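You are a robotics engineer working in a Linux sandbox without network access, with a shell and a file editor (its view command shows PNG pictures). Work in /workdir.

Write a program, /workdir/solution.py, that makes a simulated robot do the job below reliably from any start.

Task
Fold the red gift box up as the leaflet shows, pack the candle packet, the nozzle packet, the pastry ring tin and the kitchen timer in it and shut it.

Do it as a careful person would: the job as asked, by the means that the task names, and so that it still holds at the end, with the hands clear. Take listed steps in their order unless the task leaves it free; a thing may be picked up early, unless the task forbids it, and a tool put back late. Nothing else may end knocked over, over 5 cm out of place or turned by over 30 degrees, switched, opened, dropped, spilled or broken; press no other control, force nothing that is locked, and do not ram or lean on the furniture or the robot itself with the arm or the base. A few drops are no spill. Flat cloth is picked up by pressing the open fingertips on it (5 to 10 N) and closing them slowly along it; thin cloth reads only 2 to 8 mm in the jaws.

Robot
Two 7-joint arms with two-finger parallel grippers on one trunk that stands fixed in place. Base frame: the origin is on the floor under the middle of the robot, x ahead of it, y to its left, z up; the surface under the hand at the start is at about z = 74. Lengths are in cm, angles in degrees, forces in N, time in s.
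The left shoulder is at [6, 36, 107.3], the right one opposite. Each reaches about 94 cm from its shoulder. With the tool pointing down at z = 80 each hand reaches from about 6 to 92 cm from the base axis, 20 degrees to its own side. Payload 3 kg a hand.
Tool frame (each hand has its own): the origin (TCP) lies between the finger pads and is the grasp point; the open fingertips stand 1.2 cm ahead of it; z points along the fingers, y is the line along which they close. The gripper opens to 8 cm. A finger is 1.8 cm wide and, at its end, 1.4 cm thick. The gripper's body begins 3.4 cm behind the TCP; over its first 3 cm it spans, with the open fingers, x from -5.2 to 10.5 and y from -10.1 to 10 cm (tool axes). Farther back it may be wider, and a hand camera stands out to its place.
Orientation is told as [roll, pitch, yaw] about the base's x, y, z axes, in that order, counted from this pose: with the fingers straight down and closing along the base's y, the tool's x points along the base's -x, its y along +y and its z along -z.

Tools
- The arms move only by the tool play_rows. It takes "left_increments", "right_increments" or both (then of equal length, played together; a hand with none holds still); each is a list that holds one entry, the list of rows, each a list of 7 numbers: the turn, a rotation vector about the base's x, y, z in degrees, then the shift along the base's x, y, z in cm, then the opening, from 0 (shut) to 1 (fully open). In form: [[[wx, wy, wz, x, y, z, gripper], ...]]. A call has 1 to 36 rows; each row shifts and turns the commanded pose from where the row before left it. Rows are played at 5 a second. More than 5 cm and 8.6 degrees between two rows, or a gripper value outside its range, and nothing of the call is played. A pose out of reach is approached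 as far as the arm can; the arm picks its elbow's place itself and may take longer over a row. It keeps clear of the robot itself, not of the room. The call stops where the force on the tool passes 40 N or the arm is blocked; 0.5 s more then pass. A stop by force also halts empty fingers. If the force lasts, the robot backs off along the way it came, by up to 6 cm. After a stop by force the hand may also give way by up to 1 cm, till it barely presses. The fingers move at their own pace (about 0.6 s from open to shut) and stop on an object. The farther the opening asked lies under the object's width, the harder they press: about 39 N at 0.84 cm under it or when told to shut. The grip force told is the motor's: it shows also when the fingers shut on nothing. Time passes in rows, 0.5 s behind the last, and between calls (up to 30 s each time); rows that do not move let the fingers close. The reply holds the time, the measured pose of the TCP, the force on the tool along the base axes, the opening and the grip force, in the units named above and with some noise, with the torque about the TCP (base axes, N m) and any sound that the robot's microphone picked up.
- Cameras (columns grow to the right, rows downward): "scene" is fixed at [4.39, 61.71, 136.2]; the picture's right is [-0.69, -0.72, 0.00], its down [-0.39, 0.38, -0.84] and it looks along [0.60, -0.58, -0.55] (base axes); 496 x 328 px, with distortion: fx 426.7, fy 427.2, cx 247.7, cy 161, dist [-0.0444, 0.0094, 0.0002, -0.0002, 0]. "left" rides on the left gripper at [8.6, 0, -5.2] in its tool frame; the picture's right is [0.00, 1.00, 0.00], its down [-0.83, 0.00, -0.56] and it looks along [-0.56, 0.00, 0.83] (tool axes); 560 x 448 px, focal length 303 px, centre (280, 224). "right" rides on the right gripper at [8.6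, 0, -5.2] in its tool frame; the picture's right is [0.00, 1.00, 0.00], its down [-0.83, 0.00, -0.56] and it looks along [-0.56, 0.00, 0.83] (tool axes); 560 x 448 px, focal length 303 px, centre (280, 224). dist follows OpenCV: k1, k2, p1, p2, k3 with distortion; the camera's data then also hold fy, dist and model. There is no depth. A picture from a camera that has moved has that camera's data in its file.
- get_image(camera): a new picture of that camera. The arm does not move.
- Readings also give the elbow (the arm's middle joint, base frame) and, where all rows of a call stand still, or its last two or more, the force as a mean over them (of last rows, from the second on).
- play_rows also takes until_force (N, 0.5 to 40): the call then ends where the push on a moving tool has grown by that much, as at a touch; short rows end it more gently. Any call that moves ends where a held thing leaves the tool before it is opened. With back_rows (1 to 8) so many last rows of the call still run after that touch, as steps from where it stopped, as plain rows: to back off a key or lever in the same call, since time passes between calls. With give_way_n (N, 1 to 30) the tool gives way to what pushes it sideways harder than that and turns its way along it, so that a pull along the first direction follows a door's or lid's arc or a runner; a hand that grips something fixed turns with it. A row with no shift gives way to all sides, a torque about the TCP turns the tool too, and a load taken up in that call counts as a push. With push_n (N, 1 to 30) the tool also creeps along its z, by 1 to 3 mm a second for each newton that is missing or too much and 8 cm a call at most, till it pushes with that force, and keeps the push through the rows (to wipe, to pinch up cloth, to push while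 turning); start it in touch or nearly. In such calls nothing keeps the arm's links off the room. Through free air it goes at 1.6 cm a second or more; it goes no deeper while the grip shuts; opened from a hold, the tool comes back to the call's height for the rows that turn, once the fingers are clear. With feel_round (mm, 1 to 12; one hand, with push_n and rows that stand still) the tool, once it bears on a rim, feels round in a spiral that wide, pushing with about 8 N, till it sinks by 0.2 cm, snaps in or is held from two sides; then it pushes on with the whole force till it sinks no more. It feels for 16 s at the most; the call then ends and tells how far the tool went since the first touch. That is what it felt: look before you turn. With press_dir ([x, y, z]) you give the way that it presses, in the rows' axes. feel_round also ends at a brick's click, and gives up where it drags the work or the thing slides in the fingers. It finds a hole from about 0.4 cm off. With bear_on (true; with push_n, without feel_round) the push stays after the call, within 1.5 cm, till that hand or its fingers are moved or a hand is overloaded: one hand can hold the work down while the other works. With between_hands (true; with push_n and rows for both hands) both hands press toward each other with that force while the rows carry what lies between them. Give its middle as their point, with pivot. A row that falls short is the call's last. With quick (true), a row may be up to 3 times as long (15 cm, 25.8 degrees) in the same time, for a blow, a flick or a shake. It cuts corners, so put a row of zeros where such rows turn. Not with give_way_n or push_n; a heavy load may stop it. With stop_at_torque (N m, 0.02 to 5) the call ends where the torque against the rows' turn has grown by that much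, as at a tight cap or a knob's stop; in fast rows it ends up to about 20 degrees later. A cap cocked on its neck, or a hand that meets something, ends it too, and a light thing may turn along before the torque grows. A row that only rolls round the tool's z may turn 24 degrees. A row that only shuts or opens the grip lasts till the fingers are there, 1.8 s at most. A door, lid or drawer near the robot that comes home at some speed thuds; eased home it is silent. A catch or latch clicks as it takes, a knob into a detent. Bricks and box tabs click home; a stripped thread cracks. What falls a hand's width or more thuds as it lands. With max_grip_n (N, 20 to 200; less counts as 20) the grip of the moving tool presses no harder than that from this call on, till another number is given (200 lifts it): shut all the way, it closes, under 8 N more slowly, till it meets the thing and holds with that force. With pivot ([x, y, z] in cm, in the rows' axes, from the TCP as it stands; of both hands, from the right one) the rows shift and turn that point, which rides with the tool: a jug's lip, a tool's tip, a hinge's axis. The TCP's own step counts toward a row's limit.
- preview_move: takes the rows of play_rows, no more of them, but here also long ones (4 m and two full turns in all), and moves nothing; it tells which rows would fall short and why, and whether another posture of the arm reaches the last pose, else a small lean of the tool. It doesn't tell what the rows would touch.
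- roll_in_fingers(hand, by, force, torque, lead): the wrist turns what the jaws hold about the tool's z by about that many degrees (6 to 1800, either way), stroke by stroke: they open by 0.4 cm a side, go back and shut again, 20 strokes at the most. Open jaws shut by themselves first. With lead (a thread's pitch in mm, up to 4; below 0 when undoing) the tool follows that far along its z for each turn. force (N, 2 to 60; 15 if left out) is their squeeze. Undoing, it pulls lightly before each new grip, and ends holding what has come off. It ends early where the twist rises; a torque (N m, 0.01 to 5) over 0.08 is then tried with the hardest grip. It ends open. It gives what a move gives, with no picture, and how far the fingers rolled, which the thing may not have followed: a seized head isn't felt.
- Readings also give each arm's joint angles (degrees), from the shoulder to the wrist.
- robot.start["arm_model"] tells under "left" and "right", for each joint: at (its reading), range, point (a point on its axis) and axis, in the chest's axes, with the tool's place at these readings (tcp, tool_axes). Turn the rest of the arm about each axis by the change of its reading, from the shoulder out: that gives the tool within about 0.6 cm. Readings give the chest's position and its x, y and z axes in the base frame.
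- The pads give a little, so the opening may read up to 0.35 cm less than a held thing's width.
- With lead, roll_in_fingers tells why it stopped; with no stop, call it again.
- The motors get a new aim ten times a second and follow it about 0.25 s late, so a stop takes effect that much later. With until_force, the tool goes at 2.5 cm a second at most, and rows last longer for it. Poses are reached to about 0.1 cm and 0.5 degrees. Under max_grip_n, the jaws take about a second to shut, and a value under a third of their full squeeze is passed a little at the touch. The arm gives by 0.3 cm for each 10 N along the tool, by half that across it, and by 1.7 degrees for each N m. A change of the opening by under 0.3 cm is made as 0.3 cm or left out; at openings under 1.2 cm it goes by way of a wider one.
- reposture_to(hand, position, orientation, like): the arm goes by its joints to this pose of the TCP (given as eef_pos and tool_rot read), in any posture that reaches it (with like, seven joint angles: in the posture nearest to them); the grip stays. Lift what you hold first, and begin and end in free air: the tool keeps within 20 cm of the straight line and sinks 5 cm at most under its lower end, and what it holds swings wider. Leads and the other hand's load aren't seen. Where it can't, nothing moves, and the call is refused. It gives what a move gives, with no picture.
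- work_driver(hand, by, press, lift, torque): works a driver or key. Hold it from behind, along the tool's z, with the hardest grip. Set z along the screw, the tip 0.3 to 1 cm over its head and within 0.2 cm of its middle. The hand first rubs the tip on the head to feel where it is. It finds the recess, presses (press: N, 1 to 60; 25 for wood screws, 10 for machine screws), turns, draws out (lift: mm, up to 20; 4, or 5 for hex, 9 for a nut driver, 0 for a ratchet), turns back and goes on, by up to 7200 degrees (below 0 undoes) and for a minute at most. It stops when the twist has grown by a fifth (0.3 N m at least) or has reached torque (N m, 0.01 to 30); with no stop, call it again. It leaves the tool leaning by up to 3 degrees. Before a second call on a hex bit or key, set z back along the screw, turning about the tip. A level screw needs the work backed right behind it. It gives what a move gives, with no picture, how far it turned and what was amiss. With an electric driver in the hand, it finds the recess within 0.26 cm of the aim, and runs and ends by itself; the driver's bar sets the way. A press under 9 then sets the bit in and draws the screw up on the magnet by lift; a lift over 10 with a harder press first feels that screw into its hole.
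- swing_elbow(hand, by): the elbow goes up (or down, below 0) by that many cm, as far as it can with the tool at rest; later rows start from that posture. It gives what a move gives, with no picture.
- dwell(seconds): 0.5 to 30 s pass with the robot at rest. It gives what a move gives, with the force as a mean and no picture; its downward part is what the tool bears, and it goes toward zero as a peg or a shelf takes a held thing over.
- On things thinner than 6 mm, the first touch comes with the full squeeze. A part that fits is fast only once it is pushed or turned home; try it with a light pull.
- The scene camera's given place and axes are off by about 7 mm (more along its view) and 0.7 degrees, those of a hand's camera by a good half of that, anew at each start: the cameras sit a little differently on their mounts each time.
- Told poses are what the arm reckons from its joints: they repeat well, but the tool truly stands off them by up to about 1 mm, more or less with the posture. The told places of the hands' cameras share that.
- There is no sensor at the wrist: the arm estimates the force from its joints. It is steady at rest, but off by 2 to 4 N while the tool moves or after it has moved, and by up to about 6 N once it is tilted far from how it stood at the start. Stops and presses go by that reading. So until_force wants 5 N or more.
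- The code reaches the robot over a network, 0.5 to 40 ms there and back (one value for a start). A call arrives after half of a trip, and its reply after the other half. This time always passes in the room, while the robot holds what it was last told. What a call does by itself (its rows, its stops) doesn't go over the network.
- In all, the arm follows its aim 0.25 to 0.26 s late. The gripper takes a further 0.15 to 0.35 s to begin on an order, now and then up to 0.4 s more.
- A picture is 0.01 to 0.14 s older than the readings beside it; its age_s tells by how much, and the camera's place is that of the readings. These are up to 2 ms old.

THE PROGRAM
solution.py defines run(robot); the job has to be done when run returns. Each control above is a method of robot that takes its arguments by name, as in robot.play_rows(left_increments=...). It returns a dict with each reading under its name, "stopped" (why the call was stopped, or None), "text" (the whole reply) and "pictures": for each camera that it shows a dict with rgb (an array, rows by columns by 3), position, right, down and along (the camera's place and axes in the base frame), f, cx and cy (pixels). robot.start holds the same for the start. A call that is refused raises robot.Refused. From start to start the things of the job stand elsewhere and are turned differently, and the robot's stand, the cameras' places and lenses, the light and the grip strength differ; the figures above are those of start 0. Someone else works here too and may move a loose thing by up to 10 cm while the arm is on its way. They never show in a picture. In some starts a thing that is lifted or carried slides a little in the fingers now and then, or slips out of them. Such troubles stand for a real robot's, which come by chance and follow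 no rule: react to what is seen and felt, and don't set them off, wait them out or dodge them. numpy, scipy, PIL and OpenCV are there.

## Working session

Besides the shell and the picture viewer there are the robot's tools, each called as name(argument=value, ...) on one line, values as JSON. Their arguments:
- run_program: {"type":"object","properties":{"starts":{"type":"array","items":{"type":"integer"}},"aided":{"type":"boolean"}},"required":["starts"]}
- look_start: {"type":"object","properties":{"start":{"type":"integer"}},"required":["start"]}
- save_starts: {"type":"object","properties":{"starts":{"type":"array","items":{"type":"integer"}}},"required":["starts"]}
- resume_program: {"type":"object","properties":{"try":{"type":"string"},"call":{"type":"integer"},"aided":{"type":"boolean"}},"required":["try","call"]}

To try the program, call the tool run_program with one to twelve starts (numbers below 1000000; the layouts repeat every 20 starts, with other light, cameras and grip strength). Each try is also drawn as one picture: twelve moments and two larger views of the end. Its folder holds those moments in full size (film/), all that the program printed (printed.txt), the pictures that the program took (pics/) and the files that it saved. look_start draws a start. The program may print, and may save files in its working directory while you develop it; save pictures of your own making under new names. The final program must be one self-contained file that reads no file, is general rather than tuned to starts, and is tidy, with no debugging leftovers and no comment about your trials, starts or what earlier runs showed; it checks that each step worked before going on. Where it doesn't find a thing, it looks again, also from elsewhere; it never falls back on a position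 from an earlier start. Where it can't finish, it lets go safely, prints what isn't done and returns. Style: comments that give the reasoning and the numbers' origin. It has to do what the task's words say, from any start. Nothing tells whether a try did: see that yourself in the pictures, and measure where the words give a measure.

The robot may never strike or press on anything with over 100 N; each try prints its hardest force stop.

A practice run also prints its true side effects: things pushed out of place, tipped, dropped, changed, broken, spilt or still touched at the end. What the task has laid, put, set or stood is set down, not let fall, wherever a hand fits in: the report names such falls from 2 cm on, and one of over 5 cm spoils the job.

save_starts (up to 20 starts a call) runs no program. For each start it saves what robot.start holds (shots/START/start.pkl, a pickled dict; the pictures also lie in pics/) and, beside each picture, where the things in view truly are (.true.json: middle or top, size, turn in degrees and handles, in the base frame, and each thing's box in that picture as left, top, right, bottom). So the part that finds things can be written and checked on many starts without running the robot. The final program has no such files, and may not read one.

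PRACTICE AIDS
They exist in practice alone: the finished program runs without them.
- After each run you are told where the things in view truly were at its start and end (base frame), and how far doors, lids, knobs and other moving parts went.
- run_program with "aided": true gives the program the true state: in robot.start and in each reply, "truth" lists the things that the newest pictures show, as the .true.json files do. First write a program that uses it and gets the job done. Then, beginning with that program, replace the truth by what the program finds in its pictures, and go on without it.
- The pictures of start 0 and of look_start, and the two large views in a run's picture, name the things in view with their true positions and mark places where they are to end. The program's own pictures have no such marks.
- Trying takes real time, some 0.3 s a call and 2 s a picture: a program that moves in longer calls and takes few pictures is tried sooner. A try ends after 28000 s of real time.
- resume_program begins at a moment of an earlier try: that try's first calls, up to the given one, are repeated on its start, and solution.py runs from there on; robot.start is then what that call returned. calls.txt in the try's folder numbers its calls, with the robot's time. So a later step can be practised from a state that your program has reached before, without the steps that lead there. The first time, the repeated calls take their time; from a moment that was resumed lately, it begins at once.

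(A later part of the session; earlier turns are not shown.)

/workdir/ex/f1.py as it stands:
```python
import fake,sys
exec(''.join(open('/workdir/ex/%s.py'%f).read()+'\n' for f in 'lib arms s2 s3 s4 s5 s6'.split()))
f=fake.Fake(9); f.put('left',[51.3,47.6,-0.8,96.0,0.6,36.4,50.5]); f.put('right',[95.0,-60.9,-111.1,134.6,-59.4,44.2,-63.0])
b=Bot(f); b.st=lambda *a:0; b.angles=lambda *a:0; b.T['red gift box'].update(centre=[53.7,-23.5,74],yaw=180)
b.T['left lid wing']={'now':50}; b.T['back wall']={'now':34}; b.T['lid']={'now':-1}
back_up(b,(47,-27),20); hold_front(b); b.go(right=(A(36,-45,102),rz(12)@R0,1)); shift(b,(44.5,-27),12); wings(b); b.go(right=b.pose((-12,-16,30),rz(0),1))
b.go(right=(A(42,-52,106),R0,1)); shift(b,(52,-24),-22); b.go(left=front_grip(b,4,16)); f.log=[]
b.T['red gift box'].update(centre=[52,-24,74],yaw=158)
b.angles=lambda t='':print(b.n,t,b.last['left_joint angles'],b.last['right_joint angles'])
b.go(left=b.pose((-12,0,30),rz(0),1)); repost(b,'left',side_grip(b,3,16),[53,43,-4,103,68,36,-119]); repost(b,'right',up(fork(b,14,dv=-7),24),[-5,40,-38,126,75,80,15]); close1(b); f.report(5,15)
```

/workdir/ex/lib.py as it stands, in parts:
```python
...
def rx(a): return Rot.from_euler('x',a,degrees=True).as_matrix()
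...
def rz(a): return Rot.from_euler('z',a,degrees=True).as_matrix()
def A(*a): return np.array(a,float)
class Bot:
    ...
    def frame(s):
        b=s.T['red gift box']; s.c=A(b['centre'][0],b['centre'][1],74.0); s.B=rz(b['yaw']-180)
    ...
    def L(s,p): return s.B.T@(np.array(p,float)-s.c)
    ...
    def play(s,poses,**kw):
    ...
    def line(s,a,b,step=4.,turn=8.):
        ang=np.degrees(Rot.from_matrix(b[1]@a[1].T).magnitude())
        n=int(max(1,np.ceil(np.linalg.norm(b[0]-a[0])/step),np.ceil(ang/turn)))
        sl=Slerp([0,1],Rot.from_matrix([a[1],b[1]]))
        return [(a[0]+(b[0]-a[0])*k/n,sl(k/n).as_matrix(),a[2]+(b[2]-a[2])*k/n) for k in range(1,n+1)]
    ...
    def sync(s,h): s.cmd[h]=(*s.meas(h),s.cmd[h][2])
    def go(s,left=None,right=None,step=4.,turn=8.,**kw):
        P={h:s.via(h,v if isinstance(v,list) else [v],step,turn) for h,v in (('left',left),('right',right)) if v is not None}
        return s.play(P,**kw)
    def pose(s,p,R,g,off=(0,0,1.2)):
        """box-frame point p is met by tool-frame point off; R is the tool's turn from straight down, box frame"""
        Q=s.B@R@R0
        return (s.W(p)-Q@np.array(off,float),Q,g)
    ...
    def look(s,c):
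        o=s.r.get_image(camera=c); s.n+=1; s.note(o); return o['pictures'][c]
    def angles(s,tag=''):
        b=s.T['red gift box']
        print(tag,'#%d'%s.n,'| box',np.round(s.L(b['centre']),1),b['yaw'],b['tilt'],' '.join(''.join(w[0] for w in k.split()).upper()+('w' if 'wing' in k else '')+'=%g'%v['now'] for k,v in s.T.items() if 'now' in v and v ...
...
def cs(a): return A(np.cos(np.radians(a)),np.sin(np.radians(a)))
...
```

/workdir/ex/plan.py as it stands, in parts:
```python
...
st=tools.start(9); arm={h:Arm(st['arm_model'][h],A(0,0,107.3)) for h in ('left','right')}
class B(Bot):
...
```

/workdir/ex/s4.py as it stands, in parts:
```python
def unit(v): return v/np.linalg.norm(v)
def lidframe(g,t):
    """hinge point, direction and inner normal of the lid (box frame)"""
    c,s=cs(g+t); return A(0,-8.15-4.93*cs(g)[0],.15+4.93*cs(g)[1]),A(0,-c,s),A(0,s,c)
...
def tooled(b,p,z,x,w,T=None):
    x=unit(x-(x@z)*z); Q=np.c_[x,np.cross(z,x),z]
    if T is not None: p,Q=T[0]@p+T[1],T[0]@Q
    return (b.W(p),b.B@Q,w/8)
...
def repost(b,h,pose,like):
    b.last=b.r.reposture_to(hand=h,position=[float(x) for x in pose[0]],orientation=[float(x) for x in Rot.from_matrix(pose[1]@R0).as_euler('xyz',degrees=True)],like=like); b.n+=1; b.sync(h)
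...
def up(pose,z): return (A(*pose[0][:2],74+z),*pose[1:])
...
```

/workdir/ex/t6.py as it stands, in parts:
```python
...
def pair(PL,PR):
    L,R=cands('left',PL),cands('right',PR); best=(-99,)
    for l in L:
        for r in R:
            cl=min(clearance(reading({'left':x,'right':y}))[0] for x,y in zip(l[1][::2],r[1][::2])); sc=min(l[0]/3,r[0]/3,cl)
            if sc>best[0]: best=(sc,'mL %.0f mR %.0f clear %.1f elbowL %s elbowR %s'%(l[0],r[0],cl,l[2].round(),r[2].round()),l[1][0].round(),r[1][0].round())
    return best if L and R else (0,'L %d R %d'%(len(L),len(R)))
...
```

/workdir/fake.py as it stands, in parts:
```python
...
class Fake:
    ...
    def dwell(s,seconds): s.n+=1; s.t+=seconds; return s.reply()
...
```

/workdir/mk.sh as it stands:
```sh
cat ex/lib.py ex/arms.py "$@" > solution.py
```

resume_program(try="045_start9", call=171, aided=true)

```text
start 9: the program ran to its end; ended at 420 s after 23 calls; force stops 0; side effects: none; picture: runs/049_start9/film.png
truly, at the start (base frame, cm): red gift box middle [51.3, -20.3, 74.1], turned 175.0 degrees; candle packet middle [52.9, 28.6, 75.4], turned -85.0 degrees; red gift box inside top [51.3, -20.5, 74.3], turned 175.0 degrees; nozzle packet middle [46.8, 14.3, 75.4], turned -80.0 degrees; pastry ring tin middle [45.2, 27.7, 75.4], turned -173.0 degrees; kitchen timer middle [54.5, 15.2, 75.4], turned -173.0 degrees; white goods tray middle [50.0, 21.2, 74.6], turned -173.0 degrees; red gift box right side middle [41.2, -19.4, 74.1], turned to -0.0 degrees (shut 90.0, open 0.0); red gift box back wall middle [50.4, -30.9, 74.1], turned to -0.0 degrees (shut 90.0, open 0.0); red gift box left side middle [61.4, -21.2, 74.1], turned to -0.0 degrees (shut 90.0, open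 0.0); red gift box front wall middle [52.2, -9.7, 74.1], turned to -0.0 degrees (shut 90.0, open 0.0); red gift box right back ear middle [40.3, -30.0, 74.1], turned to 0.0 degrees (shut 90.0, open 0.0); red gift box wall top middle [52.5, -6.9, 74.1], turned to -0.0 degrees (shut 90.0, open 0.0); red gift box right front ear middle [42.2, -8.7, 74.1], turned to -0.0 degrees (shut 90.0, open 0.0); red gift box left back ear middle [60.5, -31.7, 74.1], turned to 0.0 degrees (shut 90.0, open 0.0); red gift box left front ear middle [62.3, -10.5, 74.1], turned to -0.0 degrees (shut 90.0, open 0.0)
truly, at the end (base frame, cm): red gift box middle [51.6, -2.7, 74.1], turned -154.0 degrees; candle packet middle [52.9, 28.6, 75.4], turned -85.0 degrees; red gift box inside top [51.6, -2.8, 74.3], turned -154.0 degrees; kitchen timer middle [54.5, 15.2, 75.4], turned -173.0 degrees; red gift box lid flap middle [59.3, -18.5, 92.9], turned to 59.7 degrees (shut 90.0, open 0.0); red gift box lid middle [58.2, -16.3, 84.4], turned to 17.2 degrees (shut 90.0, open 0.0); red gift box right lid wing middle [50.2, -18.8, 85.4], turned to 55.1 degrees (shut 90.0, open 0.0); red gift box right side middle [44.7, -6.0, 76.6], turned to 89.7 degrees (shut 90.0, open 0.0); red gift box right back ear middle [50.6, -11.9, 76.6], turned to 89.5 degrees (shut 90.0, open 0.0); red gift box left lid wing middle [65.2, -11.6, 85.4], turned to 52.4 degrees (shut 90.0, open 0.0); red gift box back wall middle [55.9, -11.6, 75.9], turned to 45.2 degrees (shut 90.0, open 0.0); red gift box left back ear middle [59.5, -7.7, 76.6], turned to 85.6 degrees (shut 90.0, open 0.0); red gift box inner wall middle [48.3, 4.1, 76.7], turned to 96.0 degrees (shut 90.0, open 0.0); red gift box left side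 middle [58.5, 0.7, 76.6], turned to 88.9 degrees (shut 90.0, open 0.0); red gift box leaflet middle [87.2, -13.3, 87.3], turned -92.0 degrees; white goods tray middle [50.0, 21.2, 74.6], turned -173.0 degrees
truly, parts that move: red gift box right side turns from 90 (shut) to 0 (open) degrees: -0 at the start, -0 to 89.7 on the way, 89.7 at the end; red gift box back wall turns from 90 (shut) to 0 (open) degrees: -0 at the start, -0 to 90.5 on the way, 45.2 at the end; red gift box left side turns from 90 (shut) to 0 (open) degrees: -0 at the start, -0 to 88.9 on the way, 88.9 at the end; red gift box front wall turns from 90 (shut) to 0 (open) degrees: -0 at the start, -0 to 89.6 on the way, 89.5 at the end; red gift box right back ear turns from 90 (shut) to 0 (open) degrees: 0 at the start, 0 to 90 on the way, 89.5 at the end; red gift box wall top turns from 90 (shut) to 0 (open) degrees: -0 at the start, -0 to 83.6 on the way, 83.1 at the end; red gift box right front ear turns from 90 (shut) to 0 (open) degrees: -0 at the start, -0 to 89.6 on the way, 89.6 at the end; red gift box left back ear turns from 90 (shut) to 0 (open) degrees: 0 at the start, 0 to 90 on the way, 85.6 at the end
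S=88.9 RS=89.7 LF=50 RBE=90 LBE=90 BW=90.5 LLWw=49.9 L=36.9 RLWw=50
 t 393.6 l [-7.71  3.5   3.15] F [1.7 0.3 0.9] w 3.0 r [ 7.   -0.87 14.66] F [ 2.3 -1.1  1. ] w 7.99
opened #10 | box [0.  0.2 0.1] 159.0 0 WT=83.1 IW=96 FW=89.5 LS=88.9 RS=89.7 LF=50 RBE=90 LBE=90 BW=90.5 LLWw=49.9 L=36.5 RLWw=50
 t 394.5 l [-7.71  6.87  8.09] F [ 3.1 -2.2  0.1] w 3.0 r [ 7.   -0.88 14.65] F [ 2.5 -1.   1.3] w 7.99
let go #11 | box [-0.   0.3  0.1] 159.0 0 WT=83.1 IW=96 FW=89.5 LS=88.9 RS=89.7 LF=50 RBE=90 LBE=90 BW=90.5 LLWw=49.9 L=36.1 RLWw=50
 t 399.8 l [-12.29   0.42  12.02] F [ 1.1 -0.9  0.3] w 0.0 r [ 7.09  0.31 13.75] F [ 1.7 -1.2  1.6] w 7.99
beside #13 | box [-0.   2.7  0.2] 162.0 0 WT=83.1 IW=96 FW=89.5 LS=88.9 RS=89.7 LF=50 RBE=89.9 LBE=89.5 BW=88.4 LLWw=49.9 L=28.3 RLWw=50
 t 402.9 l [-8.01  0.46 12.07] F [-1.2 -1.5  2.2] w 0.0 r [ 3.59  0.31 13.74] F [ 4.1 -2.   1.1] w 7.95
squeezed #14 | box [-6.2 13.8  0.3] -161.0 1 WT=83.1 IW=96 FW=89.5 LS=88.9 RS=89.7 LF=50 RBE=89.6 LBE=86.5 BW=53.5 LLWw=52.4 L=22.5 RLWw=56.5
 t 404.8 l [-8.01  1.72 10.12] F [ 2.8 -3.3  0.6] w 0.0 r [ 3.58  1.91 11.83] F [ 1.1 -1.9  1.3] w 7.99
S 140 #15 | box [-6.5 15.5  0.1] -160.0 0 WT=83.1 IW=96 FW=89.5 LS=88.9 RS=89.7 LF=50 RBE=89.6 LBE=86.5 BW=53.7 LLWw=52.4 L=21.3 RLWw=55.7
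 t 406.9 l [-7.97  2.73  7.49] F [ 1.8 -2.6  1.1] w 0.0 r [3.56 3.19 9.22] F [ 1.3 -0.8  3.9] w 7.99
S 154 #16 | box [-8.  19.   0.1] -159.0 0 WT=83.1 IW=96 FW=89.5 LS=88.9 RS=89.7 LF=75.1 RBE=89.5 LBE=85.5 BW=44.8 LLWw=52.4 L=23.8 RLWw=55.1
 t 408.7 l [-10.73   2.66   7.46] F [ 3.2 -2.1 -0.2] w 0.0 r [6.33 3.27 9.15] F [ 0.4 -0.7 -0.4] w 7.99
wings free #17 | box [-8.6 19.7  0.1] -157.0 0 WT=83.1 IW=96 FW=89.5 LS=88.9 RS=89.7 LF=57.3 RBE=89.5 LBE=85.5 BW=44.6 LLWw=52.4 L=17.4 RLWw=55.1
 t 412.1 l [-14.75   2.7   11.47] F [ 2.3 -1.1  1.5] w 0.0 r [5.1  3.28 8.96] F [ 1.5 -2.5  4.4] w 7.99
163 #19 | box [-8.5 19.7  0.3] -155.0 1 WT=83.1 IW=96 FW=89.5 LS=88.9 RS=89.7 LF=111.2 RBE=89.5 LBE=84.6 BW=38.3 LLWw=52.4 L=30 RLWw=55.1
 t 415.0 l [-14.74   2.7   11.46] F [ 4.1 -1.9  2. ] w 0.0 r [ 5.08  1.53 14.58] F [ 0.  -0.3 -0.1] w 7.99
lifted #20 | box [-8.4 19.7  0.1] -154.0 0 WT=83.1 IW=96 FW=89.5 LS=88.9 RS=89.7 LF=59.7 RBE=89.5 LBE=85.6 BW=45.2 LLWw=52.4 L=17.2 RLWw=55.1
 t 419.5 l [-14.74   2.7   11.46] F [ 3.9 -2.   2. ] w 0.0 r [ 5.09  1.51 14.57] F [ 0.1 -0.3  0.1] w 7.99
later #21 | box [-8.4 19.7  0.1] -154.0 0 WT=83.1 IW=96 FW=89.5 LS=88.9 RS=89.7 LF=59.7 RBE=89.5 LBE=85.6 BW=45.2 LLWw=52.4 L=17.2 RLWw=55.1
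```

```bash
cd /workdir
cat > ex/s6.py <<'EOF'
def lid_model(S): return (min(S,90.),max(0,S-90.)) if S<60 else (lambda g:(g,S-g))(np.interp(S,[60,75,100,114],[59,71,86,90]))
UP=A(0,0,1); VV=A(0,1,0)
def fork(b,S,ui=3.0,a=12.8,dv=0,tau=52,psi=0):
    """open right hand: the front corner of the inner fingertip's pad edge lies on the lid at (ui,a)"""
    H,e,n=lidframe(*lid_model(S))
    z0=A(0,cs(tau)[1],-cs(tau)[0]); x=A(0,cs(tau)[0],cs(tau)[1]); y=cs(psi)[0]*U+cs(psi)[1]*z0; z=cs(psi)[0]*z0-cs(psi)[1]*U
    return tooled(b,H+a*e-.15*n+ui*U-.9*x+A(0,dv,0)+4*y-1.2*z,z,x,8)
S0=124
def straddle(b,S,uo,phi=52,d=1.3,psi=35,lift=0):
    H,e,n=lidframe(*lid_model(S)); T=rx(S0-S); x=T@VV; z0=T@-UP; y=cs(psi)[0]*U+cs(psi)[1]*z0; z=cs(psi)[0]*z0-cs(psi)[1]*U
    f=cs(phi)[0]*e+cs(phi)[1]*n; o=cs(phi)[1]*e-cs(phi)[0]*n
    p=H+15.28*e+(d-.9)*f+.15*o+(uo-8*cs(psi)[0])*U+lift*UP
    return tooled(b,p+4*y-1.2*z,z,x,8)
def near_tip(b,S,u,a=11.5,n=2.9,lam=35,tau=20,dz=0):
    H,e,nn=lidframe(*lid_model(S)); z0=A(0,-cs(tau)[1],-cs(tau)[0]); x=A(0,cs(tau)[0],-cs(tau)[1])
    y=cs(lam)[0]*U-cs(lam)[1]*z0; z=cs(lam)[0]*z0+cs(lam)[1]*U
    return tooled(b,H+a*e+n*nn-u*U-.9*x-1.4*y-1.2*z+A(0,0,dz),z,x,0)
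def side_grip(b,w,back=0,tau=35):
    z=A(0,-cs(tau)[1],-cs(tau)[0]); return tooled(b,A(-7.65,3.5,3.2)-(1.2+back)*z,z,VV,w)
def backing(b,beta,tau=28,dv=0,dz=0):
    y=A(0,*cs(tau)); z=A(0,cs(tau)[1],-cs(tau)[0]); zf=5.23+(8*y[1]-.2)*np.tan(np.radians(beta))
    return tooled(b,A(0,-8.35+dv,zf-8*y[2]+dz)+4*y-1.2*z,z,U,8)
def flap_tip(b,v,z,tau=35):
    zz=A(0,-cs(tau)[1],-cs(tau)[0]); x=A(0,cs(tau)[0],-cs(tau)[1]); return tooled(b,A(0,v,z)+.9*x-1.2*zz,zz,x,0)
def close1(b):
    def pr(t): b.st(); b.angles(t)
    b.frame(); phi=b.T['lid flap']['now']
    b.go(left=[side_grip(b,3,14),side_grip(b,3,5),side_grip(b,3)],step=3); b.sync('left'); b.play({'left':[side_grip(b,0)]*3})
    b.go(right=[up(fork(b,14,dv=-7),24),fork(b,14,dv=-7),fork(b,14)])
    b.go(right=[fork(b,x) for x in np.linspace(14,S0,26)]); pr('top')
    b.go(right=[fork(b,S0,4.2,13.5,tau=25,psi=15),fork(b,S0,4.2,15.3,tau=0,psi=35),straddle(b,S0,10.8,phi)],step=.7,turn=5); dwell(b,3); pr('on flap')
    b.play({'left':[side_grip(b,3)]*4}); b.go(left=side_grip(b,3,4)); pr('let go')
    b.go(left=[near_tip(b,S0,14,n=5,dz=-2),near_tip(b,S0,10.8,a=12.2)]); b.sync('left'); pr('beside')
    b.go(left=near_tip(b,S0,8.6,a=11.5),right=straddle(b,S0,8.6,phi),step=.3); pr('half')
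    b.go(left=near_tip(b,S0,7.1,a=11.2),right=straddle(b,S0,7.1,phi),step=.3); pr('squeezed')
    for SS in (np.linspace(S0,138,8),np.linspace(138,152,8)):
        b.go(left=[near_tip(b,S,7.1,a=11.2) for S in SS],right=[straddle(b,S,7.1,phi) for S in SS]); pr('S %d'%SS[-1])
    b.go(left=near_tip(b,152,9.5,a=11.2),right=straddle(b,152,9.5,phi),step=.4); pr('wings free')
    b.go(left=near_tip(b,152,14,dz=3),right=straddle(b,152,9.5,phi,lift=5),step=.7); pr('lifted'); dwell(b,4); pr('later')
def close2(b):
    def pr(t): b.st(); b.angles(t)
    b.frame(); be=180-b.T['back wall']['now']-b.T['lid']['now']
    b.go(left=[flap_tip(b,14,14),flap_tip(b,12,7)],right=[backing(b,be,dv=-2,dz=6),backing(b,be,dv=-1.5,dz=1)]); b.sync('right')
    b.go(right=[backing(b,be,dv=-1),backing(b,19,dv=-.3),backing(b,18)],step=.4); pr('18')
    b.go(left=[flap_tip(b,10.5,7.6),flap_tip(b,8.5,6.9),flap_tip(b,6.8,6.7)],step=.4); pr('flap in')
    b.go(right=backing(b,12),left=flap_tip(b,6.95,6.45),step=.15); pr('12')
    b.go(left=[flap_tip(b,9,6.8),flap_tip(b,12,12)],step=1); pr('left off')
    b.go(right=backing(b,-3),step=.2,until_force=25); pr('down'); print(b.last['text'][:200]); dwell(b,4); b.sync('right')
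    p,R,g=b.cmd['right']; b.go(right=(p+b.B@A(0,-2,5),R,g),step=1); pr('free'); dwell(b,10); pr('later')
EOF
cat > ex/t8.py <<'EOF'
exec(open('/workdir/ex/t6.py').read().split("if __name__")[0]); exec(open('/workdir/ex/s6.py').read())
for c,yaw in (((52,-24),-22),((52,-24),-5),((52,-20),-35)):
    b=B(c,yaw); nt=lambda *a,**k:near_tip(b,*a,**k)
    R1=[fork(b,14,dv=-7)]+[fork(b,x) for x in np.linspace(14,124,8)]+[fork(b,S0,4.2,13.5,tau=25,psi=15),straddle(b,S0,10.8)]; L1=[side_grip(b,0)]*len(R1)
    L2=b.line(side_grip(b,3,4),nt(124,14),9,15)+[nt(124,10.8)]; R2=[R1[-1]]*len(L2)+[straddle(b,S,7.1) for S in (124,138,152)]; L2+=[nt(S,7.1) for S in (124,138,152)]
    print(c,yaw,pair(L1+L2,R1+R2))
    for s in (1,-1):
        bk=lambda be:(lambda p:(p[0],p[1]@np.diag([s,s,1]),p[2]))(backing(b,be))
        print(s,pair([flap_tip(b,6.8,6.7)]*3,[bk(x) for x in (28,12,0)]))
EOF
python ex/t8.py
```

```text
(52, -24) -22 (3.2, 'mL 20 mR 12 clear 3.2 elbowL [ 39.  35. 110.] elbowR [ 36. -36. 121.]', array([-10.,  79.,  62., 103., -58.,  30., -42.]), array([ 14.,  58., -61., 125.,  87., 101.,  12.]))
1 (5.1, 'mL 52 mR 29 clear 5.1 elbowL [ 27.  17. 123.] elbowR [ 15. -66. 116.]', array([  42.,   47.,   -0.,   91.,   53.,   42., -111.]), array([  93.,  -68., -112.,  145.,  -84.,   33., -110.]))
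-1 (5.1, 'mL 52 mR 29 clear 5.1 elbowL [ 27.  17. 123.] elbowR [ 19. -22. 134.]', array([  42.,   47.,   -0.,   91.,   53.,   42., -111.]), array([-111.,  -27.,  119.,  145.,   91.,   46.,  -45.]))
(52, -24) -5 (3.4, 'mL 38 mR 12 clear 3.4 elbowL [ 10.   6. 121.] elbowR [ 35. -43. 121.]', array([  93.,   55.,  -46.,  105.,  104.,   49., -112.]), array([ -2.,  54., -42., 100.,  70.,  94.,  19.]))
1 (5.1, 'mL 57 mR 33 clear 5.1 elbowL [ 24.  16. 125.] elbowR [ 18. -64. 119.]', array([  48.,   42.,   -2.,  101.,   68.,   29., -107.]), array([ -82.,   62.,   68.,  141.,  -61.,   34., -141.]))
-1 (5.1, 'mL 57 mR 34 clear 5.1 elbowL [ 24.  16. 125.] elbowR [ 22. -26. 134.]', array([  48.,   42.,   -2.,  101.,   68.,   29., -107.]), array([ 51.,  23., -46., 140.,  74.,  46., -52.]))
(52, -20) -35 (0, 'L 5 R 0')
1 (5.1, 'mL 50 mR 30 clear 5.1 elbowL [ 30.  19. 122.] elbowR [ 24. -53. 129.]', array([  34.,   49.,    5.,   87.,   42.,   52., -117.]), array([-60.,  39.,  51., 144., -95.,   2., -69.]))
-1 (5.1, 'mL 50 mR 30 clear 5.1 elbowL [ 30.  19. 122.] elbowR [ 23. -39. 135.]', array([  34.,   49.,    5.,   87.,   42.,   52., -117.]), array([-31.,  21.,  49., 144.,  95.,   2., -46.]))
```

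```bash
cd /workdir; sed -i 's/-1.2\*z,z,U,8)/-1.2*z,z,-U,8)/' ex/s6.py
cat > ex/r2.py <<'EOF'
def run(robot):
    b=Bot(robot); b.frame(); b.go(left=b.pose((-12,0,30),rz(0),1)); b.look('left'); repost(b,'left',side_grip(b,3,16),[53,43,-4,103,68,36,-119]); repost(b,'right',up(fork(b,14,dv=-7),24),[8,49,-53,126,81,91,13]); close1(b); b.look('left'); b.look('right')
EOF
python - <<'EOF'
s=open('ex/f1.py').read()
s=s.replace("[-5,40,-38,126,75,80,15]); close1(b);","[8,49,-53,126,81,91,13]); b.T['lid flap']={'now':50}; close1(b); b.T['back wall']={'now':90}; b.T['lid']={'now':62}; close2(b);")
open('ex/f1.py','w').write(s)
EOF
python ex/f1.py | tail -42 | cut -c1-200; sh mk.sh ex/s2.py ex/s3.py ex/s4.py ex/s5.py ex/s6.py ex/r2.py
```

```text
53 top [52.9, 43.3, -4.1, 102.5, 67.7, 36.2, -119.1] [50.2, 20.9, -55.3, 136.4, 91.6, 63.4, 39.8]
55 on flap [52.9, 43.3, -4.1, 102.5, 67.7, 36.2, -119.1] [48.9, 45.1, -54.9, 97.3, 42.9, 95.4, 91.7]
57 let go [52.2, 38.0, -5.7, 106.5, 65.7, 38.4, -118.4] [48.9, 45.1, -54.9, 97.3, 42.9, 95.4, 91.7]
  CLEAR 58 (-2.3, 5, 3)
58 beside [79.4, 35.2, -14.5, 101.9, 138.9, -8.6, -176.6] [48.9, 45.1, -54.9, 97.3, 42.9, 95.4, 91.7]
  CLEAR 59 (-1.4, 5, 3)
59 half [72.9, 38.1, -8.5, 96.8, 136.3, -10.6, -177.0] [52.7, 42.4, -56.1, 102.4, 42.4, 93.3, 91.9]
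  CLEAR 60 (-0.6, 5, 3)
60 squeezed [68.2, 40.1, -4.0, 93.1, 134.5, -12.4, -177.8] [55.3, 40.6, -57.1, 105.8, 42.1, 91.8, 92.1]
  CLEAR 61 (-3.9, 5, 3)
61 S 138 [72.3, 41.1, -10.4, 96.1, 136.4, -7.3, -177.3] [55.5, 49.3, -55.1, 96.6, 38.6, 96.2, 102.8]
  CLEAR 62 (-5.6, 5, 3)
62 S 152 [75.8, 43.7, -15.5, 97.2, 139.3, -3.1, -177.6] [53.9, 58.9, -52.8, 85.3, 35.1, 102.7, 112.8]
  CLEAR 63 (-5.6, 5, 3)
63 wings free [82.2, 42.2, -21.0, 101.8, 144.2, -0.8, -179.0] [49.6, 61.5, -52.0, 78.9, 35.1, 105.0, 112.8]
  CLEAR 64 (-5.2, 5, 3)
64 lifted [91.5, 35.1, -27.7, 110.6, 149.3, -0.9, -181.6] [50.6, 57.5, -54.1, 78.7, 32.9, 109.0, 112.9]
65 later [91.5, 35.1, -27.7, 110.6, 149.3, -0.9, -181.6] [50.6, 57.5, -54.1, 78.7, 32.9, 109.0, 112.9]
67 18 [-3.1, 73.8, 68.3, 88.4, 112.9, -31.9, -207.9] [54.4, 23.0, -45.8, 144.2, 89.7, 38.7, -47.7]
68 flap in [2.2, 75.3, 68.2, 83.9, 114.1, -31.9, -207.9] [54.4, 23.0, -45.8, 144.2, 89.7, 38.7, -47.7]
69 12 [3.0, 75.4, 67.6, 83.1, 114.3, -31.9, -207.9] [53.7, 24.6, -45.0, 143.6, 91.4, 39.4, -48.9]
70 left off [-2.0, 70.8, 68.8, 87.6, 116.2, -31.9, -207.9] [53.7, 24.6, -45.0, 143.6, 91.4, 39.4, -48.9]
71 down [-2.0, 70.8, 68.8, 87.6, 116.2, -31.9, -207.9] [52.2, 28.3, -43.2, 142.3, 95.1, 40.9, -51.6]

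73 free [-2.0, 70.8, 68.8, 87.6, 116.2, -31.9, -207.9] [55.5, 16.8, -50.0, 147.2, 82.7, 37.0, -45.1]
74 later [-2.0, 70.8, 68.8, 87.6, 116.2, -31.9, -207.9] [55.5, 16.8, -50.0, 147.2, 82.7, 37.0, -45.1]
  call 58 clear (-2.3, 5, 3) short {'l': np.float64(0.0)} limit {'l': 16, 'r': 27}
  call 59 clear (-2.1, 5, 3) short {'l': np.float64(0.0), 'r': np.float64(0.0)} limit {'l': 22, 'r': 27}
  call 60 clear (-1.1, 5, 3) short {'l': np.float64(0.0), 'r': np.float64(0.0)} limit {'l': 21, 'r': 27}
  call 61 clear (-3.9, 5, 3) short {'l': np.float64(0.0), 'r': np.float64(0.0)} limit {'l': 21, 'r': 16}
  call 62 clear (-5.6, 5, 3) short {'l': np.float64(0.0), 'r': np.float64(0.0)} limit {'l': 25, 'r': 6}
  call 63 clear (-6.0, 5, 3) short {'l': np.float64(0.0), 'r': np.float64(0.0)} limit {'l': 20, 'r': 6}
  call 64 clear (-6.0, 5, 3) short {'l': np.float64(0.0), 'r': np.float64(0.0)} limit {'l': 15, 'r': 6}
  call 66 clear (-5.8, 5, 5) short {'l': np.float64(2.6), 'r': np.float64(0.0)} limit {'l': 1, 'r': 13}
  call 67 clear (10.8, 11, 8) short {'r': np.float64(0.0)} limit {'l': 1, 'r': 27}
  call 68 clear (7.4, 11, 8) short {'l': np.float64(2.6)} limit {'l': 1, 'r': 30}
  call 69 clear (7.1, 11, 8) short {'l': np.float64(2.6), 'r': np.float64(0.0)} limit {'l': 1, 'r': 30}
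  call 70 clear (7.2, 11, 8) short {'l': np.float64(2.6)} limit {'l': 1, 'r': 30}
  call 71 clear (9.5, 11, 8) short {'r': np.float64(0.0)} limit {'l': 1, 'r': 30}
  call 73 clear (9.9, 11, 8) short {'r': np.float64(0.0)} limit {'l': 1, 'r': 27}
calls 74 time 189
```

```bash
cd /workdir; cat >> ex/s6.py <<'EOF'
def near_tip(b,S,u,a=11.5,n=2.9,lam=30,tau=-10,dz=0):
    H,e,nn=lidframe(*lid_model(S)); z0=A(0,-cs(tau)[1],-cs(tau)[0]); y=A(0,cs(tau)[0],-cs(tau)[1])
    x=-cs(lam)[0]*U+cs(lam)[1]*z0; z=cs(lam)[0]*z0+cs(lam)[1]*U
    return tooled(b,H+a*e+n*nn-u*U+.9*x-1.4*y-1.2*z+A(0,0,dz),z,x,0)
EOF
sed -i 's/T=rx(S0-S); x=T@VV/T=rx((S0-S)*.6+8); x=T@VV/' ex/s6.py
cat > ex/t8.py <<'EOF'
exec(open('/workdir/ex/t6.py').read().split("if __name__")[0]); exec(open('/workdir/ex/s6.py').read())
for c,yaw in (((52,-24),-22),((52,-24),-5),((48,-16),-22)):
  for tau,lam in ((-10,30),(-25,30),(-10,20),(0,20)):
    b=B(c,yaw); nt=lambda *a,**k:near_tip(b,*a,tau=tau,lam=lam,**k)
    R1=[fork(b,14,dv=-7)]+[fork(b,x) for x in np.linspace(14,124,8)]+[fork(b,S0,4.2,13.5,tau=25,psi=15),straddle(b,S0,10.8)]; L1=[side_grip(b,0)]*len(R1)
    L2=b.line(side_grip(b,3,4),nt(124,14),9,15)+[nt(124,10.8)]; R2=[R1[-1]]*len(L2)+[straddle(b,S,7.1) for S in (124,138,152)]; L2+=[nt(S,7.1) for S in (124,138,152)]
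    print(c,yaw,tau,lam,*pair(L1+L2,R1+R2))
EOF
python ex/t8.py
```

```text
(52, -24) -22 -10 30 5.6 mL 20 mR 18 clear 5.6 elbowL [ 39.  35. 110.] elbowR [ 34. -39. 124.] [-10.  79.  62. 103. -58.  30. -42.] [  7.  49. -53. 125.  81.  92.  13.]
(52, -24) -22 -25 30 4.3 mL 23 mR 18 clear 4.3 elbowL [ 25.  16. 125.] elbowR [ 34. -39. 124.] [  44.   43.    6.  103.   60.   31. -116.] [  7.  49. -53. 125.  81.  92.  13.]
(52, -24) -22 -10 20 4.3 mL 25 mR 18 clear 4.3 elbowL [ 38.  33. 112.] elbowR [ 34. -39. 124.] [ -8.  74.  58. 104. -50.  27. -46.] [  7.  49. -53. 125.  81.  92.  13.]
(52, -24) -22 0 20 2.879697078763016 mL 45 mR 9 clear 5.5 elbowL [ 22.  13. 124.] elbowR [ 30. -44. 128.] [  59.   44.  -11.  102.   72.   39. -120.] [ -7.  39. -38. 126.  72.  80.  15.]
(52, -24) -5 -10 30 5.7 mL 19 mR 24 clear 5.7 elbowL [ 38.  30. 114.] elbowR [ 35. -43. 121.] [ -2.  69.  52. 106. -67.  14. -11.] [ -2.  54. -42. 100.  70.  94.  19.]
(52, -24) -5 -25 30 5.154057933368738 mL 29 mR 15 clear 6.9 elbowL [ 38.  30. 114.] elbowR [ 33. -46. 123.] [ -2.  69.  52. 106. -67.  14. -11.] [-14.  48. -27. 101.  60.  86.  22.]
(52, -24) -5 -10 20 5.5 mL 22 mR 24 clear 5.5 elbowL [ 38.  32. 111.] elbowR [ 35. -43. 121.] [ -6.  76.  58. 105. -78.  21.  -7.] [ -2.  54. -42. 100.  70.  94.  19.]
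(52, -24) -5 0 20 5.154057933368738 mL 39 mR 15 clear 5.5 elbowL [ 19.  11. 125.] elbowR [ 33. -46. 123.] [  67.   44.  -13.  104.   87.   29. -114.] [-14.  48. -27. 101.  60.  86.  22.]
(48, -16) -22 -10 30 1.4 mL 20 mR 19 clear 1.4 elbowL [  2.   4. 112.] elbowR [ 34. -28. 122.] [ -69.  -76.  108.  121.  117.   87. -126.] [ 30.  57. -66. 140.  92. 102.   8.]
(48, -16) -22 -25 30 2.9 mL 15 mR 19 clear 2.9 elbowL [ 38.  44. 107.] elbowR [ 34. -28. 122.] [-28.  84.  66. 120. -76.  34. -34.] [ 30.  57. -66. 140.  92. 102.   8.]
(48, -16) -22 -10 20 0.7 mL 17 mR 19 clear 0.7 elbowL [  2.   4. 112.] elbowR [ 34. -28. 122.] [ -69.  -76.  108.  121.  117.   87. -126.] [ 30.  57. -66. 140.  92. 102.   8.]
(48, -16) -22 0 20 0.7 mL 23 mR 19 clear 0.7 elbowL [  2.   4. 112.] elbowR [ 34. -28. 122.] [ -69.  -76.  108.  121.  117.   87. -126.] [ 30.  57. -66. 140.  92. 102.   8.]
```

```bash
cd /workdir; sed -i 's/lam=30,tau=-10,dz=0/lam=30,tau=-25,dz=0/' ex/s6.py
sed -i 's/\[53,43,-4,103,68,36,-119\]/[44,43,6,103,60,31,-116]/; s/\[8,49,-53,126,81,91,13\]/[7,49,-53,125,81,92,13]/' ex/r2.py ex/f1.py
python ex/f1.py | tail -32 | cut -c1-200; sh mk.sh ex/s2.py ex/s3.py ex/s4.py ex/s5.py ex/s6.py ex/r2.py
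```

```text
53 top [44.0, 43.3, 6.2, 103.3, 60.1, 31.4, -116.1] [50.2, 20.9, -55.3, 136.4, 91.5, 63.4, 39.8]
55 on flap [44.0, 43.3, 6.2, 103.3, 60.1, 31.4, -116.1] [47.3, 42.7, -53.6, 100.0, 46.8, 93.6, 86.4]
57 let go [42.8, 37.8, 4.9, 107.2, 58.7, 34.0, -115.5] [47.3, 42.7, -53.6, 100.0, 46.8, 93.6, 86.4]
58 beside [126.7, 73.0, -71.3, 106.5, 42.0, 42.4, 18.1] [47.3, 42.7, -53.6, 100.0, 46.8, 93.6, 86.4]
59 half [122.7, 74.3, -70.4, 101.9, 41.8, 42.9, 18.3] [51.0, 39.9, -54.9, 105.1, 46.3, 91.4, 86.5]
60 squeezed [120.0, 75.1, -70.0, 98.8, 41.6, 43.4, 18.3] [53.5, 38.0, -55.8, 108.4, 46.0, 89.9, 86.7]
61 S 138 [119.5, 75.9, -68.0, 100.9, 43.2, 40.1, 17.4] [54.0, 44.3, -53.7, 102.5, 45.0, 91.0, 93.9]
62 S 152 [118.5, 77.4, -65.8, 101.4, 44.7, 37.5, 17.3] [53.6, 51.2, -51.6, 95.9, 43.7, 92.7, 100.7]
63 wings free [122.4, 76.4, -65.8, 105.7, 45.2, 36.8, 17.6] [49.7, 53.8, -50.7, 90.2, 43.8, 94.9, 100.8]
64 lifted [131.3, 72.4, -69.1, 114.6, 44.7, 37.6, 17.5] [51.0, 49.6, -53.2, 90.0, 41.2, 98.8, 102.0]
65 later [131.3, 72.4, -69.1, 114.6, 44.7, 37.6, 17.5] [51.0, 49.6, -53.2, 90.0, 41.2, 98.8, 102.0]
67 18 [48.5, 45.4, -13.3, 93.9, 62.6, 49.5, -118.3] [55.3, 23.4, -46.7, 144.2, 90.0, 39.2, -47.7]
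68 flap in [51.6, 47.8, -12.1, 90.1, 62.7, 47.5, -114.0] [55.3, 23.4, -46.7, 144.2, 90.0, 39.2, -47.7]
69 12 [51.5, 48.1, -12.0, 90.1, 62.8, 47.4, -114.3] [54.6, 25.0, -45.9, 143.6, 91.6, 39.9, -48.9]
70 left off [49.7, 39.9, -15.0, 95.8, 59.7, 51.9, -114.8] [54.6, 25.0, -45.9, 143.6, 91.6, 39.9, -48.9]
71 down [49.7, 39.9, -15.0, 95.8, 59.7, 51.9, -114.8] [53.1, 28.7, -44.0, 142.3, 95.3, 41.4, -51.5]

73 free [49.7, 39.9, -15.0, 95.8, 59.7, 51.9, -114.8] [56.6, 17.1, -51.0, 147.2, 82.9, 37.4, -45.1]
74 later [49.7, 39.9, -15.0, 95.8, 59.7, 51.9, -114.8] [56.6, 17.1, -51.0, 147.2, 82.9, 37.4, -45.1]
  call 58 clear (3.8, 5, 3) short {'l': np.float64(0.0)} limit {'l': 25, 'r': 33}
  call 66 clear (1.9, 5, 5) short {'l': np.float64(0.0), 'r': np.float64(0.0)} limit {'l': 32, 'r': 23}
calls 74 time 182
```

```bash
cd /workdir; python - <<'EOF'
s=open('ex/s6.py').read()
s=s.replace("b.go(left=[near_tip(b,S0,14,n=5,dz=-2),","p,R,g=b.cmd['left']; b.go(left=[(p-4*b.B@U,R,g),near_tip(b,S0,14,n=5,dz=-2),")
open('ex/s6.py','w').write(s)
EOF
sh mk.sh ex/s2.py ex/s3.py ex/s4.py ex/s5.py ex/s6.py ex/r2.py
```

```text
(no output)
```

resume_program(try="045_start9", call=171, aided=true)

```text
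start 9: the program ran to its end; ended at 418 s after 22 calls; force stops 0; side effects: gift lid is still touched; picture: runs/050_start9/film.png
truly, at the start (base frame, cm): red gift box middle [51.3, -20.3, 74.1], turned 175.0 degrees; candle packet middle [52.9, 28.6, 75.4], turned -85.0 degrees; red gift box inside top [51.3, -20.5, 74.3], turned 175.0 degrees; nozzle packet middle [46.8, 14.3, 75.4], turned -80.0 degrees; pastry ring tin middle [45.2, 27.7, 75.4], turned -173.0 degrees; kitchen timer middle [54.5, 15.2, 75.4], turned -173.0 degrees; white goods tray middle [50.0, 21.2, 74.6], turned -173.0 degrees; red gift box right side middle [41.2, -19.4, 74.1], turned to -0.0 degrees (shut 90.0, open 0.0); red gift box back wall middle [50.4, -30.9, 74.1], turned to -0.0 degrees (shut 90.0, open 0.0); red gift box left side middle [61.4, -21.2, 74.1], turned to -0.0 degrees (shut 90.0, open 0.0); red gift box front wall middle [52.2, -9.7, 74.1], turned to -0.0 degrees (shut 90.0, open 0.0); red gift box right back ear middle [40.3, -30.0, 74.1], turned to 0.0 degrees (shut 90.0, open 0.0); red gift box wall top middle [52.5, -6.9, 74.1], turned to -0.0 degrees (shut 90.0, open 0.0); red gift box right front ear middle [42.2, -8.7, 74.1], turned to -0.0 degrees (shut 90.0, open 0.0); red gift box left back ear middle [60.5, -31.7, 74.1], turned to 0.0 degrees (shut 90.0, open 0.0); red gift box left front ear middle [62.3, -10.5, 74.1], turned to -0.0 degrees (shut 90.0, open 0.0)
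truly, at the end (base frame, cm): red gift box middle [54.3, -2.6, 74.2], turned -171.0 degrees; candle packet middle [52.9, 28.6, 75.4], turned -85.0 degrees; kitchen timer middle [54.5, 15.2, 75.4], turned -173.0 degrees; red gift box lid flap middle [56.8, -17.5, 94.2], turned to 50.1 degrees (shut 90.0, open 0.0); red gift box lid middle [56.5, -16.1, 85.3], turned to 18.8 degrees (shut 90.0, open 0.0); red gift box right lid wing middle [48.2, -16.0, 86.1], turned to 55.6 degrees (shut 90.0, open 0.0); red gift box left lid wing middle [64.4, -13.3, 86.1], turned to 57.6 degrees (shut 90.0, open 0.0); red gift box right back ear middle [50.8, -11.1, 76.6], turned to 89.7 degrees (shut 90.0, open 0.0); red gift box back wall middle [55.9, -12.1, 76.1], turned to 52.4 degrees (shut 90.0, open 0.0); red gift box right side middle [46.8, -3.8, 76.6], turned to 89.6 degrees (shut 90.0, open 0.0); red gift box left back ear middle [60.5, -9.7, 76.6], turned to 86.4 degrees (shut 90.0, open 0.0); red gift box left side middle [61.9, -1.4, 76.6], turned to 88.9 degrees (shut 90.0, open 0.0); red gift box wall top middle [53.1, 5.1, 79.1], turned to 83.1 degrees (shut 90.0, open 0.0); red gift box inner wall middle [53.1, 4.8, 76.7], turned to 96.0 degrees (shut 90.0, open 0.0); red gift box leaflet middle [87.2, -13.3, 87.3], turned -92.0 degrees; white goods tray middle [50.0, 21.2, 74.6], turned -173.0 degrees
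truly, parts that move: red gift box right side turns from 90 (shut) to 0 (open) degrees: -0 at the start, -0 to 89.6 on the way, 89.6 at the end; red gift box back wall turns from 90 (shut) to 0 (open) degrees: -0 at the start, -0 to 90.5 on the way, 52.4 at the end; red gift box left side turns from 90 (shut) to 0 (open) degrees: -0 at the start, -0 to 88.9 on the way, 88.9 at the end; red gift box front wall turns from 90 (shut) to 0 (open) degrees: -0 at the start, -0 to 89.6 on the way, 89.5 at the end; red gift box right back ear turns from 90 (shut) to 0 (open) degrees: 0 at the start, 0 to 90 on the way, 89.7 at the end; red gift box wall top turns from 90 (shut) to 0 (open) degrees: -0 at the start, -0 to 83.6 on the way, 83.1 at the end; red gift box right front ear turns from 90 (shut) to 0 (open) degrees: -0 at the start, -0 to 89.6 on the way, 89.6 at the end; red gift box left back ear turns from 90 (shut) to 0 (open) degrees: 0 at the start, 0 to 90 on the way, 86.4 at the end
IW=96 FW=89.5 LS=88.9 RS=89.6 LF=50.1 RBE=90 LBE=90 BW=90.5 LLWw=49.9 L=33 RLWw=50
 t 395.5 l [-7.63  3.56  3.21] F [ 1.4  0.7 -2.2] w 0.3 r [ 7.53  1.08 15.63] F [ 0.3 -1.6  2.6] w 7.99
on flap #10 | box [0.1 0.  0.2] 158.0 0 WT=83.1 IW=96 FW=89.5 LS=88.9 RS=89.6 LF=50.1 RBE=90 LBE=90 BW=90.5 LLWw=49.9 L=33.7 RLWw=50
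 t 398.3 l [-7.62  5.89  6.45] F [ 4.5 -1.6 -0.5] w 3.0 r [ 7.52  1.09 15.63] F [ 0.2 -1.2  3.2] w 7.99
let go #12 | box [0.1 0.  0.1] 158.0 0 WT=83.1 IW=96 FW=89.5 LS=88.9 RS=89.6 LF=50.1 RBE=90 LBE=90 BW=90.5 LLWw=49.9 L=33.7 RLWw=50
 t 402.0 l [-11.54   0.11  12.57] F [ 2.2 -2.   0.1] w 0.0 r [ 7.53  1.08 15.64] F [-0.1 -1.2  2.8] w 7.99
beside #13 | box [0.1 0.  0.2] 158.0 0 WT=83.1 IW=96 FW=89.5 LS=88.9 RS=89.6 LF=50.1 RBE=90 LBE=90 BW=90.5 LLWw=49.9 L=33.6 RLWw=50
 t 404.1 l [-9.39 -0.41 12.03] F [-1.8 -1.4 -0.3] w 0.0 r [ 5.42  1.02 15.64] F [ 0.5 -0.7  2.3] w 7.99
half #14 | box [-0.2 -0.2  0.1] 160.0 0 WT=83.1 IW=96 FW=89.5 LS=88.9 RS=89.6 LF=50.1 RBE=90 LBE=89.9 BW=90.4 LLWw=65.3 L=33.8 RLWw=72.5
 t 405.8 l [-7.83 -0.55 11.81] F [ 1.4 -0.6  2.1] w 0.0 r [ 3.84  1.06 15.57] F [ 0.2 -0.6  2.2] w 7.99
squeezed #15 | box [0.9 4.4 0.1] -176.0 0 WT=83.1 IW=96 FW=89.5 LS=88.9 RS=89.6 LF=50.1 RBE=89.9 LBE=89.5 BW=88.5 LLWw=57.7 L=26.8 RLWw=59.9
 t 407.9 l [-7.82  1.05  9.44] F [0.2 0.1 3.7] w 0.0 r [ 3.9   3.51 13.04] F [-0.3 -1.5  3.2] w 7.99
S 138 #16 | box [-0.   8.1  0.2] -170.0 0 WT=83.1 IW=96 FW=89.5 LS=88.9 RS=89.6 LF=50.1 RBE=89.9 LBE=89.5 BW=89.1 LLWw=57.6 L=27.4 RLWw=57.1
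 t 410.1 l [-7.9  2.   6.8] F [ 3.9 -1.8  2.1] w 0.0 r [3.88 5.35 9.88] F [-2.8 -1.4  2.7] w 7.99
S 152 #17 | box [0.  9.1 0.1] -168.0 0 WT=83.1 IW=96 FW=89.5 LS=88.9 RS=89.6 LF=50.1 RBE=90 LBE=90 BW=90.5 LLWw=57.6 L=40.1 RLWw=55.6
 t 411.8 l [-10.23   2.05   6.77] F [ 2.8 -1.6  2.8] w 0.0 r [6.27 5.36 9.91] F [-1.  -2.7  2.9] w 7.99
wings free #18 | box [ 0.3 10.4  0.2] -168.0 0 WT=83.1 IW=96 FW=89.5 LS=88.9 RS=89.6 LF=50.1 RBE=90 LBE=89.6 BW=89.7 LLWw=57.6 L=29.9 RLWw=55.6
 t 413.9 l [-14.78   2.28   9.99] F [ 1.4 -1.4  1. ] w 0.0 r [ 6.26  5.36 14.86] F [ 0.2 -1.4  2.8] w 7.99
lifted #19 | box [-5.9 20.8  0.1] -171.0 0 WT=83.1 IW=96 FW=89.5 LS=88.9 RS=89.6 LF=50.1 RBE=89.7 LBE=86.4 BW=52.4 LLWw=57.6 L=18.8 RLWw=55.6
 t 418.4 l [-14.78   2.27   9.96] F [ 1.4 -1.4  1.4] w 0.0 r [ 6.24  5.34 14.84] F [ 0.4 -1.5  2.9] w 7.99
later #20 | box [-5.9 20.8  0.2] -171.0 0 WT=83.1 IW=96 FW=89.5 LS=88.9 RS=89.6 LF=50.1 RBE=89.7 LBE=86.4 BW=52.4 LLWw=57.6 L=18.8 RLWw=55.6
```

```bash
cd /workdir; cat >> ex/s6.py <<'EOF'
def straddle(b,S,uo,phi=52,d=.8,a=11.6,n=2.9,lift=0):
    H,e,nn=lidframe(*lid_model(S)); f=cs(phi)[0]*e+cs(phi)[1]*nn; o=cs(phi)[1]*e-cs(phi)[0]*nn
    z0=rx((S0-S)*.6+5)@-UP; Pi=H+15.28*e+d*f+.15*o; sh=0*U
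    for _ in range(3):
        D=H+a*e+n*nn-sh-Pi; D[0]=0; D[0]=np.sqrt(64-D@D); y=D/8; z=unit(z0-(z0@y)*y); x=np.cross(y,z); x*=np.sign(x[1]); sh=.9*x
    p=Pi+(uo-D[0]+abs(sh[0]))*U+lift*UP
    return tooled(b,p+4*y-1.2*z,z,x,8)
EOF
sed -i 's/10.8,a=12.2/10.8,a=12/; s/8.6,a=11.5/8.6,a=11.6/; s/a=11.2/a=11.6/g' ex/s6.py
cat > ex/t9.py <<'EOF'
exec(open('/workdir/ex/t6.py').read().split("if __name__")[0]); exec(open('/workdir/ex/s6.py').read())
b=B((0,0),0)
for S in (124,138,152):
    H,e,n=lidframe(*lid_model(S)); loc=lambda p,R,o:(lambda q:A(q[0],(q-H)@e,(q-H)@n))(b.L(p+R@A(*o)))
    p,R,g=straddle(b,S,7.1,50); print(S,'z',R[:,2],'x',R[:,0],[loc(p,R,(x,y,1.2)) for x in (-.9,.9) for y in (-4,4)])
    p,R,g=near_tip(b,S,7.1,11.6); print([loc(p,R,(x,y,1.2)) for x in (-.9,.9) for y in (-1.4,1.4)])
EOF
python ex/t9.py; python ex/f1.py | tail -4 | cut -c1-200
```

```text
124 z [-0.58  0.23 -0.78] x [0.27 0.96 0.08] [array([ 0.98, 15.36, -0.16]), array([ 7.1 , 10.51,  1.55]), array([ 1.46, 16.45,  1.19]), array([ 7.59, 11.6 ,  2.9 ])]
[array([-7.1 ,  9.2 ,  1.46]), array([-7.1, 11.6,  2.9]), array([-8.66,  8.74,  2.23]), array([-8.66, 11.14,  3.67])]
138 z [-0.56  0.15 -0.82] x [ 0.34  0.94 -0.06] [array([ 1.03, 15.31, -0.09]), array([ 7.1 , 10.41,  1.69]), array([ 1.64, 16.5 ,  1.12]), array([ 7.71, 11.6 ,  2.9 ])]
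[array([-7.1 ,  8.92,  2.08]), array([-7.1, 11.6,  2.9]), array([-8.66,  8.66,  2.94]), array([-8.66, 11.34,  3.76])]
152 z [-0.53  0.06 -0.85] x [ 0.4   0.9  -0.19] [array([ 1.09, 15.27, -0.01]), array([ 7.1 , 10.33,  1.84]), array([ 1.81, 16.54,  1.04]), array([ 7.82, 11.6 ,  2.9 ])]
[array([-7.1 ,  8.8 ,  2.75]), array([-7.1, 11.6,  2.9]), array([-8.66,  8.76,  3.65]), array([-8.66, 11.55,  3.8 ])]
  call 63 clear (10.0, 5, 1) short {'l': np.float64(0.0), 'r': np.float64(0.0)} limit {'l': 22, 'r': 2}
  call 64 clear (8.4, 6, 2) short {'l': np.float64(0.0), 'r': np.float64(0.0)} limit {'l': 23, 'r': 0}
  call 66 clear (2.5, 5, 5) short {'l': np.float64(0.0), 'r': np.float64(0.0)} limit {'l': 31, 'r': 8}
calls 74 time 183
```

```bash
cd /workdir; cat >> ex/s6.py <<'EOF'
def straddle(b,S,uo,phi=52,lift=0):
    H,e,n=lidframe(*lid_model(S)); T=rx((S0-S)*.5); psi=29; x=T@VV; z0=T@-UP; y=cs(psi)[0]*U+cs(psi)[1]*z0; z=cs(psi)[0]*z0-cs(psi)[1]*U
    p=H+15.28*e-.15*z0+(uo-8*cs(psi)[0])*U+lift*UP
    return tooled(b,p+4*y-1.2*z,z,x,8)
EOF
sed -i 's/10.8,a=12)/10.8,a=12.2)/; s/a=11.6)/a=12.2)/g; s/152/148/g; s/fork(b,S0,4.2,15.3,tau=0,psi=35)/fork(b,S0,3.9,15.3,tau=0,psi=29)/' ex/s6.py; sed -i 's/152/148/; s/7.1,11.6/7.1,12.2/' ex/t9.py
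python ex/t9.py; python ex/f1.py | tail -3 | cut -c1-200;  sh mk.sh ex/s2.py ex/s3.py ex/s4.py ex/s5.py ex/s6.py ex/r2.py
```

```text
124 z [-0.48  0.   -0.87] x [0. 1. 0.] [array([ 0.1 , 14.9 , -0.83]), array([ 7.1 , 11.69,  1.34]), array([ 0.1 , 15.91,  0.66]), array([ 7.1 , 12.69,  2.83])]
[array([-7.1 ,  9.8 ,  1.46]), array([-7.1, 12.2,  2.9]), array([-8.66,  9.34,  2.23]), array([-8.66, 11.74,  3.67])]
138 z [-0.48 -0.11 -0.87] x [-0.    0.99 -0.12] [array([ 0.1 , 14.8 , -0.78]), array([ 7.1 , 11.88,  1.77]), array([ 0.1 , 15.98,  0.58]), array([ 7.1 , 13.06,  3.13])]
[array([-7.1 ,  9.52,  2.08]), array([-7.1, 12.2,  2.9]), array([-8.66,  9.26,  2.94]), array([-8.66, 11.94,  3.76])]
148 z [-0.48 -0.18 -0.86] x [-0.    0.98 -0.21] [array([ 0.1 , 14.74, -0.73]), array([ 7.1 , 12.04,  2.06]), array([ 0.1 , 16.03,  0.52]), array([ 7.1 , 13.34,  3.31])]
[array([-7.1 ,  9.42,  2.56]), array([-7.1, 12.2,  2.9]), array([-8.66,  9.31,  3.45]), array([-8.66, 12.09,  3.79])]
  call 58 clear (2.8, 5, 3) short {'l': np.float64(0.0)} limit {'l': 25, 'r': 28}
  call 66 clear (1.4, 5, 5) short {'l': np.float64(0.0), 'r': np.float64(0.0)} limit {'l': 32, 'r': 23}
calls 74 time 182
```

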